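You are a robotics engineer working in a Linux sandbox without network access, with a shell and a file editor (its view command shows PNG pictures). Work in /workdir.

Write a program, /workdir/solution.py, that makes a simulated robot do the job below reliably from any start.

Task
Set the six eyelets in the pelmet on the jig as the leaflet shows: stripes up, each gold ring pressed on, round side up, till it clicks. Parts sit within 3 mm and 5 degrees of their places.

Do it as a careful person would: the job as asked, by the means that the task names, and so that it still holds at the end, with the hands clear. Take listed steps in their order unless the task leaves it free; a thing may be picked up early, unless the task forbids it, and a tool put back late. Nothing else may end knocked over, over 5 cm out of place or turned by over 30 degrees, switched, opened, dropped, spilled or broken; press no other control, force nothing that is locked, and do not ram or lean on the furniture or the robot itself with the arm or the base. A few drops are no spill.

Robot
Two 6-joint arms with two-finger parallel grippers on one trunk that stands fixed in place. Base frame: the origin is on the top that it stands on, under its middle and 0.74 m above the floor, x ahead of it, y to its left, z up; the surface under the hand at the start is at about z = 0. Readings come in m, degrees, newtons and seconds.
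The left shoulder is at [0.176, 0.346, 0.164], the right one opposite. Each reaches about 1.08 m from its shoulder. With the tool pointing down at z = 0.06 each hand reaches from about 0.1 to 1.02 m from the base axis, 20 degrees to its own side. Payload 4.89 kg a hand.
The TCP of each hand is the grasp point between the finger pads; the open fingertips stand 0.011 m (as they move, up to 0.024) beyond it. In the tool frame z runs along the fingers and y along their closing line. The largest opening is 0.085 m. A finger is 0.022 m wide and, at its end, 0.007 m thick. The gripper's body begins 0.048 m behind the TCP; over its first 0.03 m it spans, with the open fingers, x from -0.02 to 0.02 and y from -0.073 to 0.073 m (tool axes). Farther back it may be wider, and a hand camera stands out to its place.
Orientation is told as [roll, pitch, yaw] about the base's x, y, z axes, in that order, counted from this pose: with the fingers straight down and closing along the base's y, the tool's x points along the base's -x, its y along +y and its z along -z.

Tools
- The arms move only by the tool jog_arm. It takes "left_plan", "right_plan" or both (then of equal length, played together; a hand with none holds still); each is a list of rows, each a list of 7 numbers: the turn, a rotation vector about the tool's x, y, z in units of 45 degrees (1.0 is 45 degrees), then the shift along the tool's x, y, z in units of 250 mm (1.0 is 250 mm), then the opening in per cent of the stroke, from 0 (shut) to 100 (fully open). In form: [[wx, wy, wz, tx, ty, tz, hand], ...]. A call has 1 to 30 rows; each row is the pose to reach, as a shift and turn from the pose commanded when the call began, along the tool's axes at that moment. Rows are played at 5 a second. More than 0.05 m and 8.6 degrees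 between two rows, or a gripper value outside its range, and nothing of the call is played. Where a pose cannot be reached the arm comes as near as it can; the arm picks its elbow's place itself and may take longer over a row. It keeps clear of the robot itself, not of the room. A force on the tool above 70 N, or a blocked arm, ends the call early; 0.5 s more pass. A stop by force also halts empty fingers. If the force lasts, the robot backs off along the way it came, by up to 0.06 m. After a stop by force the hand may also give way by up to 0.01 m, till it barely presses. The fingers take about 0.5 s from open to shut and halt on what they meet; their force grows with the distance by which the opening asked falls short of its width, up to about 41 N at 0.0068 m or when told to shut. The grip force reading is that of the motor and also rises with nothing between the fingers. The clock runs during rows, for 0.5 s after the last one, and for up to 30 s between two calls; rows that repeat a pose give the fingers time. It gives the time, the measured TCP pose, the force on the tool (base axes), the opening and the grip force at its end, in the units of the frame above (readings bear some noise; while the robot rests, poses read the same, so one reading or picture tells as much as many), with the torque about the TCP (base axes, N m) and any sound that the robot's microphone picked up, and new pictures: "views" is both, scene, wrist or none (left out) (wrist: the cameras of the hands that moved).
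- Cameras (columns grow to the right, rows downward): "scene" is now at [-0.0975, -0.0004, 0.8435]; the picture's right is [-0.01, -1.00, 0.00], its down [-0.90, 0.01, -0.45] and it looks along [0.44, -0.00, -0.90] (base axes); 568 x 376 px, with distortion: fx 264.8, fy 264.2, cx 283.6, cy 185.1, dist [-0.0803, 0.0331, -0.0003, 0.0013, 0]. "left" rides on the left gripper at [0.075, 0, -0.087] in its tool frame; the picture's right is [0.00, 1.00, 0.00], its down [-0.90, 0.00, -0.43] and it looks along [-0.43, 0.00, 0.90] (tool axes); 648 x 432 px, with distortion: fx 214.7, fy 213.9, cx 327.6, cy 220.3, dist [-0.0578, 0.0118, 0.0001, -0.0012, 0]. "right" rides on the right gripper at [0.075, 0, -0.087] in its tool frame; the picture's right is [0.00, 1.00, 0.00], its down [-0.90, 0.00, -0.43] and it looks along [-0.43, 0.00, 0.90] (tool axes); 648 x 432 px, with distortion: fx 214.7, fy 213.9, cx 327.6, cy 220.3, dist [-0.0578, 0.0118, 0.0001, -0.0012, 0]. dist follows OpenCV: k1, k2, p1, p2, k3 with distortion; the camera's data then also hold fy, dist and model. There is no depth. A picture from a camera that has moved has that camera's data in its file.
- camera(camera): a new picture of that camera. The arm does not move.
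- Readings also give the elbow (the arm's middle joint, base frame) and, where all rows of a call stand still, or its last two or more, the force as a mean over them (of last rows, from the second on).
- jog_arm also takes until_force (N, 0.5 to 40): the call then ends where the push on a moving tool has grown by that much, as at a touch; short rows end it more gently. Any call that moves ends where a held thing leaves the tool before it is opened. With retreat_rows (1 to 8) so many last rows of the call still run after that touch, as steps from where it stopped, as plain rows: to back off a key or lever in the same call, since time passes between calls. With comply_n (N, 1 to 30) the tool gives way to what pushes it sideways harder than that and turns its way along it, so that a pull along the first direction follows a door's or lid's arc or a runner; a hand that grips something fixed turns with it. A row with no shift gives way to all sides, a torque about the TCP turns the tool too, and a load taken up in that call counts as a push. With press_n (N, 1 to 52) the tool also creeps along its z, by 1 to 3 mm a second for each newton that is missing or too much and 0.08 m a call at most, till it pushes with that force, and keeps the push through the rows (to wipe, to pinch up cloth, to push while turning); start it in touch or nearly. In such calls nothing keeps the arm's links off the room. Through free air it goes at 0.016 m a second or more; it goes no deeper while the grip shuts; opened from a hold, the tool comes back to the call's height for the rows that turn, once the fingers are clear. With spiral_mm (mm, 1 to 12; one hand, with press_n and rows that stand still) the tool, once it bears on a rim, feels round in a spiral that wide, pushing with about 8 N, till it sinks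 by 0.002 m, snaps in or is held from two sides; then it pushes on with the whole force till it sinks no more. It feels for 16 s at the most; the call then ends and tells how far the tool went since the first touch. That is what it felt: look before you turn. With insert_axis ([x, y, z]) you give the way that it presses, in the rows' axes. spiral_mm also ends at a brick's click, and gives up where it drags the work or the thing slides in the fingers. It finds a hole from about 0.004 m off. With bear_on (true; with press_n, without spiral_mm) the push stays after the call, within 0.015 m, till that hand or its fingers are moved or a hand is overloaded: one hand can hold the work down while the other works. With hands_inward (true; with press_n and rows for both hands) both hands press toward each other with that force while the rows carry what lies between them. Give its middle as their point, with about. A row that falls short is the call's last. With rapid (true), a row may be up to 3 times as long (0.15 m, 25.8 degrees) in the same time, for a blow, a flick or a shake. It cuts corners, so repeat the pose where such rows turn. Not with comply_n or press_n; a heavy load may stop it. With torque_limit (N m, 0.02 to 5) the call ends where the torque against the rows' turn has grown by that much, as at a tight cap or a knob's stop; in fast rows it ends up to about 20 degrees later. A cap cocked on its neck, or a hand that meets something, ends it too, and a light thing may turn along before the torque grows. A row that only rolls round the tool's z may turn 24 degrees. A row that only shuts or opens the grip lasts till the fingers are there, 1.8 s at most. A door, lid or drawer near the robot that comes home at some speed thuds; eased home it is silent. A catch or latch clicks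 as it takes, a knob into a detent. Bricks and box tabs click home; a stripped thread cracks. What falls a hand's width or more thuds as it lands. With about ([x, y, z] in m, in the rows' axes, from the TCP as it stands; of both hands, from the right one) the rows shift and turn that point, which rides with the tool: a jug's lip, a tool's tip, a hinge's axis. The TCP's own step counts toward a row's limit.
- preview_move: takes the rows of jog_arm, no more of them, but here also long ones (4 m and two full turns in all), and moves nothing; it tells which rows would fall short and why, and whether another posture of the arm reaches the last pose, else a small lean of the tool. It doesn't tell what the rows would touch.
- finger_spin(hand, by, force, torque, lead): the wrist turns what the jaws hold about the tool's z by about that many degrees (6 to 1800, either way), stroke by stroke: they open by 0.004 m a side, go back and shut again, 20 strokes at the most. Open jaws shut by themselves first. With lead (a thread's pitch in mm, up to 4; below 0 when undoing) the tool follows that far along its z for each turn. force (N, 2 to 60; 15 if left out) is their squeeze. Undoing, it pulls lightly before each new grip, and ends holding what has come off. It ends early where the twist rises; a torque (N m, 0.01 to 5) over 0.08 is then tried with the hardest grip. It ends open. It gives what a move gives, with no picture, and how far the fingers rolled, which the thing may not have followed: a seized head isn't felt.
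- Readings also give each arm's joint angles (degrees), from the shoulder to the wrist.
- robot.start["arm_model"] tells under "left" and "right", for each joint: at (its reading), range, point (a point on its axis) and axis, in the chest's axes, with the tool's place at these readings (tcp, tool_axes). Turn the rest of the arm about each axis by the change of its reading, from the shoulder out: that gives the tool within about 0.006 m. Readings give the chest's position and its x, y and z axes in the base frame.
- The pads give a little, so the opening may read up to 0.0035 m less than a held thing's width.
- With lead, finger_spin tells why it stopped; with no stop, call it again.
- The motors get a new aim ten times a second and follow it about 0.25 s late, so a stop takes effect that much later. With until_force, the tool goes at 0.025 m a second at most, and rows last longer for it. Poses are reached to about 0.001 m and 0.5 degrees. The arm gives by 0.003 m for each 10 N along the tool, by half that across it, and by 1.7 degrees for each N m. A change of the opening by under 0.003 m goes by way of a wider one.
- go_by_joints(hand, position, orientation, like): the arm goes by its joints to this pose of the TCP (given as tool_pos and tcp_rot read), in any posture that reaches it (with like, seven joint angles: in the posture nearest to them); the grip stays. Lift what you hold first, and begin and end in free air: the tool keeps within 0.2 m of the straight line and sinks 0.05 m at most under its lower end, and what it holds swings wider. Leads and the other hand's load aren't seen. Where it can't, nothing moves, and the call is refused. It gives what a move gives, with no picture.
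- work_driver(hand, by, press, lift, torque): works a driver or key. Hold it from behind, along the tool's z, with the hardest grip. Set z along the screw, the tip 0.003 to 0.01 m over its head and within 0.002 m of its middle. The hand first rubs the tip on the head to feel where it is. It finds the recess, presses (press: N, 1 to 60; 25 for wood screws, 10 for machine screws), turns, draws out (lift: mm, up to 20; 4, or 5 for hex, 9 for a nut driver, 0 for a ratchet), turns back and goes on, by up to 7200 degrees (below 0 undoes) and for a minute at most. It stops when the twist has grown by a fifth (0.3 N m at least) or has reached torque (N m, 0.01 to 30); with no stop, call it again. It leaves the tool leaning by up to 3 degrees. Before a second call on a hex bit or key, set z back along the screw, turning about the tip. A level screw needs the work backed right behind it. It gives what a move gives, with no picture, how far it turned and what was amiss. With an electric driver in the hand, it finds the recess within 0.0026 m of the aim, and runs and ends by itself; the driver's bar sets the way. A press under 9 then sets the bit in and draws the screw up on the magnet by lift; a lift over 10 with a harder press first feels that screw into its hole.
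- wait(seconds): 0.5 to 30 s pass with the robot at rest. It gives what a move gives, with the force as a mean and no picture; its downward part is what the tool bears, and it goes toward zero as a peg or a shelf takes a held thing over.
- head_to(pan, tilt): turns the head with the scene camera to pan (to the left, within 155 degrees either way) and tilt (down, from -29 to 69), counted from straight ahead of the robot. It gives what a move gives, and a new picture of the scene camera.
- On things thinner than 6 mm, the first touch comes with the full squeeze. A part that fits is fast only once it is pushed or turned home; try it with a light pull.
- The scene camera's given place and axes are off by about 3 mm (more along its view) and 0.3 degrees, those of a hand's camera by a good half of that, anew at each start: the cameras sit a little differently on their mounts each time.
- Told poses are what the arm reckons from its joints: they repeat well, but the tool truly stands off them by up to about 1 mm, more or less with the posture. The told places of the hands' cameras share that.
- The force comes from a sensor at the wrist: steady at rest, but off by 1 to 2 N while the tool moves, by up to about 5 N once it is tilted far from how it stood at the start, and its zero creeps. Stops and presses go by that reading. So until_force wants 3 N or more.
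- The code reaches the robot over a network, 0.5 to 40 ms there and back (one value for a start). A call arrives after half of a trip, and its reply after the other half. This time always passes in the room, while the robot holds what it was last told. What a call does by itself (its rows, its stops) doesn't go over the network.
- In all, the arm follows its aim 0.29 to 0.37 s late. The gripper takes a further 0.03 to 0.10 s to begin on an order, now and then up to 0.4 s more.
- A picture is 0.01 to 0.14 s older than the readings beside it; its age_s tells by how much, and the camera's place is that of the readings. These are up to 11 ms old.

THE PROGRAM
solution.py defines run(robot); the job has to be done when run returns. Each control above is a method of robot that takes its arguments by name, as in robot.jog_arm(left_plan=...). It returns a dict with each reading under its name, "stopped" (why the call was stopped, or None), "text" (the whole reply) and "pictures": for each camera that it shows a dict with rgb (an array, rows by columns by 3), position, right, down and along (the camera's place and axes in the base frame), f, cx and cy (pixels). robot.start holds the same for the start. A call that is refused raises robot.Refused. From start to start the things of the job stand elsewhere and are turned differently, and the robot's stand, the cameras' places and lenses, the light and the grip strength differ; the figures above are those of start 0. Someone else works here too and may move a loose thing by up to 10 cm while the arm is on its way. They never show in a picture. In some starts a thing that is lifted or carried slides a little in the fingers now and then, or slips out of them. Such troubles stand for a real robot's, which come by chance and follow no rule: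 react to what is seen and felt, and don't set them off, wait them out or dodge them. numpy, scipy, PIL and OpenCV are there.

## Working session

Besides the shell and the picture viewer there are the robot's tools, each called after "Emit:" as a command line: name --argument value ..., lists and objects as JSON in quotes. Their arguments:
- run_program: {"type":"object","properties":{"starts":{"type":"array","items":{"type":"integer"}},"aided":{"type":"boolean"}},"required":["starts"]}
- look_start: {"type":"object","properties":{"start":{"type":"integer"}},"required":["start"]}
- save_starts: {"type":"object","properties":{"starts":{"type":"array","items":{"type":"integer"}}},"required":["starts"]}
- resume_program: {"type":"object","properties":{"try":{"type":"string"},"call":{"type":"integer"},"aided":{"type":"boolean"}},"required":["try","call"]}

Start 0 reads:
t: 0.0
left_tool_pos: [0.3158, 0.5709, 0.313]
left_tcp_rot: [0.0, 0.0, 0.0]
left_contact_force: [0.0, 0.0, 0.0]
left_wrist_torque: [0.0, 0.0, 0.0]
left_grip_width: 0.0853
left_finger_force: 0.1
left_joint angles: [-57.4, -32.1, 0.0, 117.6, 85.5, 90.0, -57.4]
left_elbow: [-0.0561, 0.2261, 0.5241]
right_tool_pos: [0.5522, -0.0981, 0.3113]
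right_tcp_rot: [0.0, 0.0, 0.1]
right_contact_force: [0.0, 0.0, 0.0]
right_wrist_torque: [0.0, 0.0, 0.0]
right_grip_width: 0.0853
right_finger_force: 0.0
right_joint angles: [20.0, 11.1, 0.0, 83.0, 94.1, 90.0, 19.9]
right_elbow: [0.1341, -0.3851, 0.581]
chest position: [-0.0, -0.0001, 0.164]
chest axes: [[1.0, 0.0, 0.0], [0.0, 1.0, 0.0], [0.0, 0.0, 1.0]]
head pan, tilt: [-0.4, 63.6]
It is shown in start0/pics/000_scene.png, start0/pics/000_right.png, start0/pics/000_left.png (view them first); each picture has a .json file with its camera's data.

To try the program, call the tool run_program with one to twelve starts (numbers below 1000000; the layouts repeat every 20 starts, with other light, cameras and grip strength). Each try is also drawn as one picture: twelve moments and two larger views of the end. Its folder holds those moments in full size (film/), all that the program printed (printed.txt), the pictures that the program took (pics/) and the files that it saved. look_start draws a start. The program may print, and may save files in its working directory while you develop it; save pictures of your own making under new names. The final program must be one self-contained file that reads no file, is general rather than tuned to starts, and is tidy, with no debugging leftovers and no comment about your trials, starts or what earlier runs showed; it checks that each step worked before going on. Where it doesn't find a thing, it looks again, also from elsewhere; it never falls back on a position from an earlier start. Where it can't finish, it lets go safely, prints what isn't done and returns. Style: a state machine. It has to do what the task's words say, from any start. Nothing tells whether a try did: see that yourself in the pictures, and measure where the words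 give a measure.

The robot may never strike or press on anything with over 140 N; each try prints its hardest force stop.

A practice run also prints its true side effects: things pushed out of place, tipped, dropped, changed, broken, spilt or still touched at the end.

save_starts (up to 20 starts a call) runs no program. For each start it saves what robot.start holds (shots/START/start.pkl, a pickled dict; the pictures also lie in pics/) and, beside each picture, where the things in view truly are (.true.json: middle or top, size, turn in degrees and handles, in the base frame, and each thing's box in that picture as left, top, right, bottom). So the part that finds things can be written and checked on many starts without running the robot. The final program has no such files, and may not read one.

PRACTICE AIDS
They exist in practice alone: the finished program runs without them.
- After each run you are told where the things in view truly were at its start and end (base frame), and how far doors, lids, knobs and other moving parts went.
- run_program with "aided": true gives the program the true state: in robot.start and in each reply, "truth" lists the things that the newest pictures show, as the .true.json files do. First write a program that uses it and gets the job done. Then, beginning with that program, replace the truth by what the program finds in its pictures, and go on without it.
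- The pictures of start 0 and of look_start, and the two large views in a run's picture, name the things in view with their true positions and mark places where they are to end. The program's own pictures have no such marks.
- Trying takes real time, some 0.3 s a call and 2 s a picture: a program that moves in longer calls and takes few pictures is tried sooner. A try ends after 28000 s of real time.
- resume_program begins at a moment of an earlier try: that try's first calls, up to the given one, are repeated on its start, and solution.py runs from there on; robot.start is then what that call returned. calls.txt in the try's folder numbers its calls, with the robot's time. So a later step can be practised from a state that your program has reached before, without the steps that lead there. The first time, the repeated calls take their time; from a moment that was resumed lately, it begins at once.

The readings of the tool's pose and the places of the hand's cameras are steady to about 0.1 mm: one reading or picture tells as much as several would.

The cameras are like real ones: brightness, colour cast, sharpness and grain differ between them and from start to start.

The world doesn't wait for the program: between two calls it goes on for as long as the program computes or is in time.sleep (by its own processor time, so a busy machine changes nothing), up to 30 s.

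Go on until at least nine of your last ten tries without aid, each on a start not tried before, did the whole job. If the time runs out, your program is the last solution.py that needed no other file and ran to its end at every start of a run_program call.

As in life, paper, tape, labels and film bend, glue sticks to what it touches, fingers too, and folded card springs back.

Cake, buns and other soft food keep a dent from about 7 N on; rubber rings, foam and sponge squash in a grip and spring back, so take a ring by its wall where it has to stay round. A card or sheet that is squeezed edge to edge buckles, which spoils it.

```bash
cd /workdir && ls -laR . | head -50 && cat start0/pics/*.json; python3 --version; nproc; free -g
```

```text
.:
total 16
drwxr-xr-x  4 agent agent 4096 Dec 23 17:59 .
drwxr-xr-x 22 root  root  4096 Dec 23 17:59 ..
drwxr-xr-x  2 agent agent 4096 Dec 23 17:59 pics
drwxr-xr-x  3 agent agent 4096 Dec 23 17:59 start0

./pics:
total 8
drwxr-xr-x 2 agent agent 4096 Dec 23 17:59 .
drwxr-xr-x 4 agent agent 4096 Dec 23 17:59 ..

./start0:
total 12
drwxr-xr-x 3 agent agent 4096 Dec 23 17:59 .
drwxr-xr-x 4 agent agent 4096 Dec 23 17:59 ..
drwxr-xr-x 2 agent agent 4096 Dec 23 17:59 pics

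./start0/pics:
total 1112
drwxr-xr-x 2 agent agent   4096 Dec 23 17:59 .
drwxr-xr-x 3 agent agent   4096 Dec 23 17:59 ..
-rw-r--r-- 1 agent agent    272 Jan  1  1970 000_left.json
-rw-r--r-- 1 agent agent 430871 Jan  1  1970 000_left.png
-rw-r--r-- 1 agent agent    274 Jan  1  1970 000_right.json
-rw-r--r-- 1 agent agent 377646 Jan  1  1970 000_right.png
-rw-r--r-- 1 agent agent    276 Jan  1  1970 000_scene.json
-rw-r--r-- 1 agent agent 301910 Jan  1  1970 000_scene.png
{"position": [0.2404, 0.5705, 0.3996], "right": [0.0004, 1.0, 0.0004], "down": [0.9024, -0.0005, 0.431], "along": [0.431, 0.0002, -0.9024], "f": 214.7, "cx": 327.6, "cy": 220.3, "fy": 213.9, "dist": [-0.0578, 0.0118, 0.0001, -0.0012, 0], "model": "radial", "age_s": 0.047}{"position": [0.4767, -0.0989, 0.3978], "right": [-0.0018, 1.0, -0.0003], "down": [0.9024, 0.0018, 0.431], "along": [0.431, 0.0005, -0.9024], "f": 214.7, "cx": 327.6, "cy": 220.3, "fy": 213.9, "dist": [-0.0578, 0.0118, 0.0001, -0.0012, 0], "model": "radial", "age_s": 0.056}{"position": [-0.0975, -0.0004, 0.8435], "right": [-0.0064, -1.0, 0.0], "down": [-0.8955, 0.0058, -0.445], "along": [0.4449, -0.0029, -0.8956], "f": 264.8, "cx": 283.6, "cy": 185.1, "fy": 264.2, "dist": [-0.0803, 0.0331, -0.0003, 0.0013, 0], "model": "radial", "age_s": 0.052}Python 3.13.15
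2
               total        used        free      shared  buff/cache   available
Mem:               3           0           3           0           0           3
Swap:              0           0           0
```

View /workdir/start0/pics/000_scene.png

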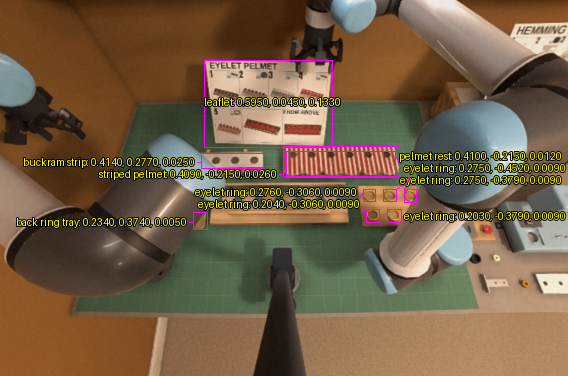

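View /workdir/start0/pics/000_right.png

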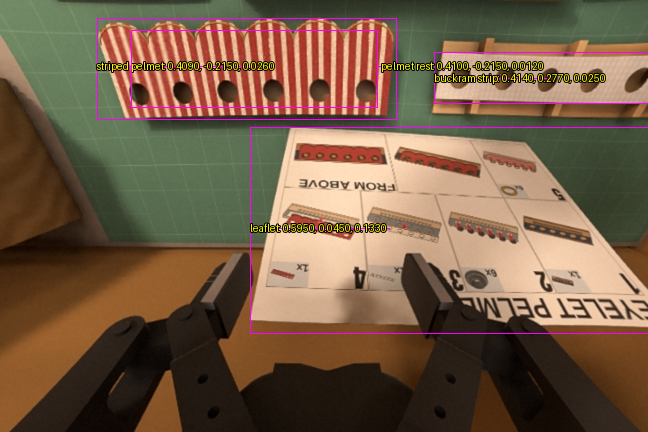

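View /workdir/start0/pics/000_left.png

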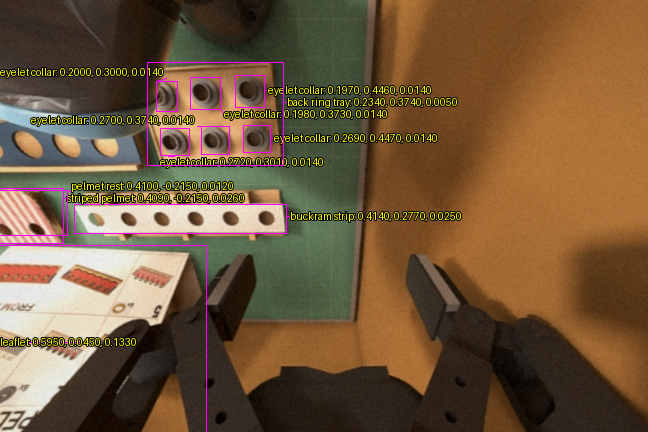

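Emit:
save_starts --starts '[0,1,2,3,4,5,6,7,8,9,10,11,12,13,14,15,16,17,18,19]'

```text
shots/0: start.pkl, pics/000_scene.true.json, pics/000_right.true.json, pics/000_left.true.json
shots/1: start.pkl, pics/000_scene.true.json, pics/000_right.true.json, pics/000_left.true.json
shots/2: start.pkl, pics/000_scene.true.json, pics/000_right.true.json, pics/000_left.true.json
shots/3: start.pkl, pics/000_scene.true.json, pics/000_right.true.json, pics/000_left.true.json
shots/4: start.pkl, pics/000_scene.true.json, pics/000_right.true.json, pics/000_left.true.json
shots/5: start.pkl, pics/000_scene.true.json, pics/000_right.true.json, pics/000_left.true.json
shots/6: start.pkl, pics/000_scene.true.json, pics/000_right.true.json, pics/000_left.true.json
shots/7: start.pkl, pics/000_scene.true.json, pics/000_right.true.json, pics/000_left.true.json
shots/8: start.pkl, pics/000_scene.true.json, pics/000_right.true.json, pics/000_left.true.json
shots/9: start.pkl, pics/000_scene.true.json, pics/000_right.true.json, pics/000_left.true.json
shots/10: start.pkl, pics/000_scene.true.json, pics/000_right.true.json, pics/000_left.true.json
shots/11: start.pkl, pics/000_scene.true.json, pics/000_right.true.json, pics/000_left.true.json
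shots/12: start.pkl, pics/000_scene.true.json, pics/000_right.true.json, pics/000_left.true.json
shots/13: start.pkl, pics/000_scene.true.json, pics/000_right.true.json, pics/000_left.true.json
shots/14: start.pkl, pics/000_scene.true.json, pics/000_right.true.json, pics/000_left.true.json
shots/15: start.pkl, pics/000_scene.true.json, pics/000_right.true.json, pics/000_left.true.json
shots/16: start.pkl, pics/000_scene.true.json, pics/000_right.true.json, pics/000_left.true.json
shots/17: start.pkl, pics/000_scene.true.json, pics/000_right.true.json, pics/000_left.true.json
shots/18: start.pkl, pics/000_scene.true.json, pics/000_right.true.json, pics/000_left.true.json
shots/19: start.pkl, pics/000_scene.true.json, pics/000_right.true.json, pics/000_left.true.json
```

```bash
cd /workdir && ls shots/0 shots/0/pics; for f in shots/0/pics/*.true.json; do echo $f; cat $f; echo; done; python3 -c "
import pickle
d=pickle.load(open('shots/0/start.pkl','rb'))
for k,v in d.items():
    if k=='pictures':
        for c,p in v.items(): print(c,{kk:(vv if kk!='rgb' else vv.shape) for kk,vv in p.items()})
    else: print(k,repr(v))
"
```

```text
shots/0:
pics
start.pkl

shots/0/pics:
000_left.json
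000_left.png
000_left.true.json
000_right.json
000_right.png
000_right.true.json
000_scene.json
000_scene.png
000_scene.true.json
shots/0/pics/000_left.true.json
{"time_s": 0.0, "things": [{"name": "buckram strip", "centre": [0.414, 0.277, 0.025], "size": [0.416, 0.06, 0.002], "yaw": -90.0, "tilt": 0, "foot_top_z": [0.024, 0.026], "box": [74, 204, 286, 233]}, {"name": "striped pelmet", "centre": [0.409, -0.215, 0.026], "size": [0.42, 0.121, 0.003], "yaw": -90.0, "tilt": 0, "foot_top_z": [0.024, 0.027], "box": [-5, 188, 63, 243]}, {"name": "eyelet collar", "centre": [0.197, 0.446, 0.014], "size": [0.044, 0.044, 0.018], "yaw": -89.0, "tilt": 0, "foot_top_z": [0.005, 0.024], "box": [235, 75, 264, 107]}, {"name": "eyelet collar", "centre": [0.198, 0.373, 0.014], "size": [0.044, 0.044, 0.018], "yaw": -89.0, "tilt": 0, "foot_top_z": [0.005, 0.024], "box": [190, 77, 220, 109]}, {"name": "eyelet collar", "centre": [0.2, 0.3, 0.014], "size": [0.044, 0.044, 0.018], "yaw": -89.0, "tilt": 0, "foot_top_z": [0.005, 0.024], "box": [156, 81, 177, 111]}, {"name": "eyelet collar", "centre": [0.269, 0.447, 0.014], "size": [0.044, 0.044, 0.018], "yaw": -89.0, "tilt": 0, "foot_top_z": [0.005, 0.024], "box": [243, 125, 270, 152]}, {"name": "eyelet collar", "centre": [0.27, 0.374, 0.014], "size": [0.044, 0.044, 0.018], "yaw": -89.0, "tilt": 0, "foot_top_z": [0.005, 0.024], "box": [201, 126, 229, 154]}, {"name": "eyelet collar", "centre": [0.272, 0.301, 0.014], "size": [0.044, 0.044, 0.018], "yaw": -89.0, "tilt": 0, "foot_top_z": [0.005, 0.024], "box": [160, 128, 189, 155]}, {"name": "eyelet ring", "centre": [0.204, -0.306, 0.009], "size": [0.044, 0.044, 0.008], "yaw": -91.0, "tilt": 0, "foot_top_z": [0.005, 0.013]}, {"name": "eyelet ring", "centre": [0.203, -0.379, 0.009], "size": [0.044, 0.044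, 0.008], "yaw": -91.0, "tilt": 0, "foot_top_z": [0.005, 0.013]}, {"name": "eyelet ring", "centre": [0.276, -0.306, 0.009], "size": [0.044, 0.044, 0.008], "yaw": -91.0, "tilt": 0, "foot_top_z": [0.005, 0.013]}, {"name": "eyelet ring", "centre": [0.275, -0.379, 0.009], "size": [0.044, 0.044, 0.008], "yaw": -91.0, "tilt": 0, "foot_top_z": [0.005, 0.013]}, {"name": "eyelet ring", "centre": [0.275, -0.452, 0.009], "size": [0.044, 0.044, 0.008], "yaw": -91.0, "tilt": 0, "foot_top_z": [0.005, 0.013]}, {"name": "leaflet", "centre": [0.595, 0.045, 0.133], "size": [0.42, 0.193, 0.265], "yaw": -92.0, "tilt": 0, "foot_top_z": [0.0, 0.265], "box": [-13, 245, 206, 438]}, {"name": "pelmet rest", "centre": [0.41, -0.215, 0.012], "size": [0.4, 0.1, 0.024], "yaw": -90.0, "tilt": 0, "foot_top_z": [0.0, 0.024], "box": [-5, 190, 67, 235]}, {"name": "back ring tray", "centre": [0.234, 0.374, 0.005], "size": [0.225, 0.15, 0.009], "yaw": -89.0, "tilt": 0, "foot_top_z": [0.0, 0.009], "box": [147, 62, 283, 165]}]}
shots/0/pics/000_right.true.json
{"time_s": 0.0, "things": [{"name": "buckram strip", "centre": [0.414, 0.277, 0.025], "size": [0.416, 0.06, 0.002], "yaw": -90.0, "tilt": 0, "foot_top_z": [0.024, 0.026], "box": [434, 52, 659, 103]}, {"name": "striped pelmet", "centre": [0.409, -0.215, 0.026], "size": [0.42, 0.121, 0.003], "yaw": -90.0, "tilt": 0, "foot_top_z": [0.024, 0.027], "box": [97, 18, 396, 119]}, {"name": "eyelet collar", "centre": [0.197, 0.446, 0.014], "size": [0.044, 0.044, 0.018], "yaw": -89.0, "tilt": 0, "foot_top_z": [0.005, 0.024]}, {"name": "eyelet collar", "centre": [0.198, 0.373, 0.014], "size": [0.044, 0.044, 0.018], "yaw": -89.0, "tilt": 0, "foot_top_z": [0.005, 0.024]}, {"name": "eyelet collar", "centre": [0.2, 0.3, 0.014], "size": [0.044, 0.044, 0.018], "yaw": -89.0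, "tilt": 0, "foot_top_z": [0.005, 0.024]}, {"name": "eyelet collar", "centre": [0.269, 0.447, 0.014], "size": [0.044, 0.044, 0.018], "yaw": -89.0, "tilt": 0, "foot_top_z": [0.005, 0.024]}, {"name": "eyelet collar", "centre": [0.27, 0.374, 0.014], "size": [0.044, 0.044, 0.018], "yaw": -89.0, "tilt": 0, "foot_top_z": [0.005, 0.024]}, {"name": "eyelet collar", "centre": [0.272, 0.301, 0.014], "size": [0.044, 0.044, 0.018], "yaw": -89.0, "tilt": 0, "foot_top_z": [0.005, 0.024]}, {"name": "eyelet ring", "centre": [0.204, -0.306, 0.009], "size": [0.044, 0.044, 0.008], "yaw": -91.0, "tilt": 0, "foot_top_z": [0.005, 0.013]}, {"name": "eyelet ring", "centre": [0.203, -0.379, 0.009], "size": [0.044, 0.044, 0.008], "yaw": -91.0, "tilt": 0, "foot_top_z": [0.005, 0.013]}, {"name": "eyelet ring", "centre": [0.276, -0.306, 0.009], "size": [0.044, 0.044, 0.008], "yaw": -91.0, "tilt": 0, "foot_top_z": [0.005, 0.013]}, {"name": "eyelet ring", "centre": [0.275, -0.379, 0.009], "size": [0.044, 0.044, 0.008], "yaw": -91.0, "tilt": 0, "foot_top_z": [0.005, 0.013]}, {"name": "eyelet ring", "centre": [0.275, -0.452, 0.009], "size": [0.044, 0.044, 0.008], "yaw": -91.0, "tilt": 0, "foot_top_z": [0.005, 0.013]}, {"name": "leaflet", "centre": [0.595, 0.045, 0.133], "size": [0.42, 0.193, 0.265], "yaw": -92.0, "tilt": 0, "foot_top_z": [0.0, 0.265], "box": [250, 127, 657, 333]}, {"name": "pelmet rest", "centre": [0.41, -0.215, 0.012], "size": [0.4, 0.1, 0.024], "yaw": -90.0, "tilt": 0, "foot_top_z": [0.0, 0.024], "box": [131, 30, 377, 107]}, {"name": "back ring tray", "centre": [0.234, 0.374, 0.005], "size": [0.225, 0.15, 0.009], "yaw": -89.0, "tilt": 0, "foot_top_z": [0.0, 0.009]}]}
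shots/0/pics/000_scene.true.json
{"time_s": 0.0, "things": [{"name": "buckram strip", "centre": [0.414, 0.277, 0.025], "size": [0.416, 0.06, 0.002], "yaw": -90.0, "tilt": 0, "foot_top_z": [0.024, 0.026], "box": [201, 153, 263, 168]}, {"name": "striped pelmet", "centre": [0.409, -0.215, 0.026], "size": [0.42, 0.121, 0.003], "yaw": -90.0, "tilt": 0, "foot_top_z": [0.024, 0.027], "box": [283, 146, 399, 176]}, {"name": "eyelet collar", "centre": [0.197, 0.446, 0.014], "size": [0.044, 0.044, 0.018], "yaw": -89.0, "tilt": 0, "foot_top_z": [0.005, 0.024]}, {"name": "eyelet collar", "centre": [0.198, 0.373, 0.014], "size": [0.044, 0.044, 0.018], "yaw": -89.0, "tilt": 0, "foot_top_z": [0.005, 0.024]}, {"name": "eyelet collar", "centre": [0.2, 0.3, 0.014], "size": [0.044, 0.044, 0.018], "yaw": -89.0, "tilt": 0, "foot_top_z": [0.005, 0.024]}, {"name": "eyelet collar", "centre": [0.269, 0.447, 0.014], "size": [0.044, 0.044, 0.018], "yaw": -89.0, "tilt": 0, "foot_top_z": [0.005, 0.024]}, {"name": "eyelet collar", "centre": [0.27, 0.374, 0.014], "size": [0.044, 0.044, 0.018], "yaw": -89.0, "tilt": 0, "foot_top_z": [0.005, 0.024]}, {"name": "eyelet collar", "centre": [0.272, 0.301, 0.014], "size": [0.044, 0.044, 0.018], "yaw": -89.0, "tilt": 0, "foot_top_z": [0.005, 0.024]}, {"name": "eyelet ring", "centre": [0.204, -0.306, 0.009], "size": [0.044, 0.044, 0.008], "yaw": -91.0, "tilt": 0, "foot_top_z": [0.005, 0.013], "box": [366, 209, 379, 222]}, {"name": "eyelet ring", "centre": [0.203, -0.379, 0.009], "size": [0.044, 0.044, 0.008], "yaw": -91.0, "tilt": 0, "foot_top_z": [0.005, 0.013], "box": [387, 209, 401, 222]}, {"name": "eyelet ring", "centre": [0.276, -0.306, 0.009], "size": [0.044, 0.044, 0.008], "yaw": -91.0, "tilt": 0, "foot_top_z": [0.005, 0.013], "box": [363, 189, 375, 201]},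 {"name": "eyelet ring", "centre": [0.275, -0.379, 0.009], "size": [0.044, 0.044, 0.008], "yaw": -91.0, "tilt": 0, "foot_top_z": [0.005, 0.013], "box": [383, 189, 396, 201]}, {"name": "eyelet ring", "centre": [0.275, -0.452, 0.009], "size": [0.044, 0.044, 0.008], "yaw": -91.0, "tilt": 0, "foot_top_z": [0.005, 0.013], "box": [404, 189, 416, 202]}, {"name": "leaflet", "centre": [0.595, 0.045, 0.133], "size": [0.42, 0.193, 0.265], "yaw": -92.0, "tilt": 0, "foot_top_z": [0.0, 0.265], "box": [204, 60, 332, 147]}, {"name": "pelmet rest", "centre": [0.41, -0.215, 0.012], "size": [0.4, 0.1, 0.024], "yaw": -90.0, "tilt": 0, "foot_top_z": [0.0, 0.024], "box": [286, 151, 395, 177]}, {"name": "back ring tray", "centre": [0.234, 0.374, 0.005], "size": [0.225, 0.15, 0.009], "yaw": -89.0, "tilt": 0, "foot_top_z": [0.0, 0.009], "box": [193, 212, 207, 229]}]}
stopped None
text 't: 0.0\nleft_tool_pos: [0.3158, 0.5709, 0.313]\nleft_tcp_rot: [0.0, 0.0, 0.0]\nleft_contact_force: [0.0, 0.0, 0.0]\nleft_wrist_torque: [0.0, 0.0, 0.0]\nleft_grip_width: 0.0853\nleft_finger_force: 0.1\nleft_joint angles: [-57.4, -32.1, 0.0, 117.6, 85.5, 90.0, -57.4]\nleft_elbow: [-0.0561, 0.2261, 0.5241]\nright_tool_pos: [0.5522, -0.0981, 0.3113]\nright_tcp_rot: [0.0, 0.0, 0.1]\nright_contact_force: [0.0, 0.0, 0.0]\nright_wrist_torque: [0.0, 0.0, 0.0]\nright_grip_width: 0.0853\nright_finger_force: 0.0\nright_joint angles: [20.0, 11.1, 0.0, 83.0, 94.1, 90.0, 19.9]\nright_elbow: [0.1341, -0.3851, 0.581]\nchest position: [-0.0, -0.0001, 0.164]\nchest axes: [[1.0, 0.0, 0.0], [0.0, 1.0, 0.0], [0.0, 0.0, 1.0]]\nhead pan, tilt: [-0.4, 63.6]'
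t 0.0
left_tool_pos [0.3158, 0.5709, 0.313]
left_tcp_rot [0.0, 0.0, 0.0]
left_contact_force [0.0, 0.0, 0.0]
left_wrist_torque [0.0, 0.0, 0.0]
left_grip_width 0.0853
left_finger_force 0.1
left_joint angles [-57.4, -32.1, 0.0, 117.6, 85.5, 90.0, -57.4]
left_elbow [-0.0561, 0.2261, 0.5241]
right_tool_pos [0.5522, -0.0981, 0.3113]
right_tcp_rot [0.0, 0.0, 0.1]
right_contact_force [0.0, 0.0, 0.0]
right_wrist_torque [0.0, 0.0, 0.0]
right_grip_width 0.0853
right_finger_force 0.0
right_joint angles [20.0, 11.1, 0.0, 83.0, 94.1, 90.0, 19.9]
right_elbow [0.1341, -0.3851, 0.581]
chest position [-0.0, -0.0001, 0.164]
chest axes [[1.0, 0.0, 0.0], [0.0, 1.0, 0.0], [0.0, 0.0, 1.0]]
head pan, tilt [-0.4, 63.6]
scene {'position': array([-9.750e-02, -4.000e-04,  8.435e-01]), 'right': array([-0.0064, -1.    ,  0.    ]), 'down': array([-0.8955,  0.0058, -0.445 ]), 'along': array([ 0.4449, -0.0029, -0.8956]), 'f': 264.8, 'cx': 283.6, 'cy': 185.1, 'fy': 264.2, 'dist': array([-0.0803,  0.0331, -0.0003,  0.0013,  0.    ]), 'model': 'radial', 'age_s': 0.052, 'rgb': (376, 568, 3)}
right {'position': array([ 0.4767, -0.0989,  0.3978]), 'right': array([-1.8e-03,  1.0e+00, -3.0e-04]), 'down': array([0.9024, 0.0018, 0.431 ]), 'along': array([ 4.310e-01,  5.000e-04, -9.024e-01]), 'f': 214.7, 'cx': 327.6, 'cy': 220.3, 'fy': 213.9, 'dist': array([-0.0578,  0.0118,  0.0001, -0.0012,  0.    ]), 'model': 'radial', 'age_s': 0.056, 'rgb': (432, 648, 3)}
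left {'position': array([0.2404, 0.5705, 0.3996]), 'right': array([4.e-04, 1.e+00, 4.e-04]), 'down': array([ 9.024e-01, -5.000e-04,  4.310e-01]), 'along': array([ 4.310e-01,  2.000e-04, -9.024e-01]), 'f': 214.7, 'cx': 327.6, 'cy': 220.3, 'fy': 213.9, 'dist': array([-0.0578,  0.0118,  0.0001, -0.0012,  0.    ]), 'model': 'radial', 'age_s': 0.047, 'rgb': (432, 648, 3)}
arm_model {'left': {'at': [-57.37, -32.11, 0.0, 117.6, 85.53, 89.99, -57.4], 'range': [[-170.0, 170.0], [-95.0, 112.0], [0.0, 0.0], [2.0, 164.0], [-66.0, 273.0], [-170.0, 170.0], [-175.0, 175.0]], 'point': [[0.06, 0.42, 0.0], [0.1762, 0.3456, 0.0], [0.1762, 0.3456, 0.0], [-0.0559, 0.226, 0.36], [0.1548, 0.5551, 0.3909], [0.2617, 0.4866, 0.3909], [0.3157, 0.5708, 0.2909]], 'axis': [[0.0, 0.0, -1.0], [-0.8421, 0.5393, 0.0], [0.0, 0.0, 0.0], [-0.8421, 0.5393, 0.0], [0.8421, -0.5393, 0.0], [0.5393, 0.8421, 0.0007], [-0.0005, -0.0006, 1.0]], 'slides': [False, False, False, False, False, False, False], 'tcp': [0.3158, 0.5709, 0.1489], 'tool_axes': [[-1.0, 0.0005, -0.0005], [0.0005, 1.0, 0.0006], [0.0005, 0.0006, -1.0]]}, 'right': {'at': [20.03, 11.09, 0.0, 82.99, 94.08, 90.03, 19.93], 'range': [[-170.0, 170.0], [-95.0, 112.0], [0.0, 0.0], [2.0, 164.0], [-66.0, 273.0], [-170.0, 170.0], [-175.0, 175.0]], 'point': [[0.06, -0.42, 0.0], [0.0127, -0.2903, 0.0], [0.0127, -0.2903, 0.0], [0.1344, -0.3854, 0.4171], [0.5017, -0.2515, 0.3893], [0.4582, -0.1322, 0.3893], [0.5522, -0.098, 0.2893]], 'axis': [[0.0, 0.0, 1.0], [-0.3425, 0.9395, 0.0], [0.0, 0.0, 0.0], [-0.3425, 0.9395, 0.0], [0.3425, -0.9395, 0.0], [-0.9395, -0.3425, -0.0001], [0.0002, -0.0004, -1.0]], 'slides': [False, False, False, False, False, False, False], 'tcp': [0.5522, -0.0981, 0.1472], 'tool_axes': [[-1.0, -0.0016, -0.0002], [-0.0016, 1.0, -0.0004], [0.0002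, -0.0004, -1.0]]}}
```

```bash
cd /workdir && mkdir -p v && python3 -c "
from PIL import Image
W,H=568,376
for k in range(2):
    im=Image.new('RGB',(W*3,H*4))
    for i in range(10):
        s=k*10+i
        im.paste(Image.open(f'shots/{s}/pics/000_scene.png'),((i%3)*W,(i//3)*H))
    im.save(f'v/scenes{k}.png')
im=Image.open('shots/0/pics/000_right.png').rotate(180).resize((1944,1296),Image.LANCZOS); im.save('v/r0.png')
"
```

```text
(no output)
```

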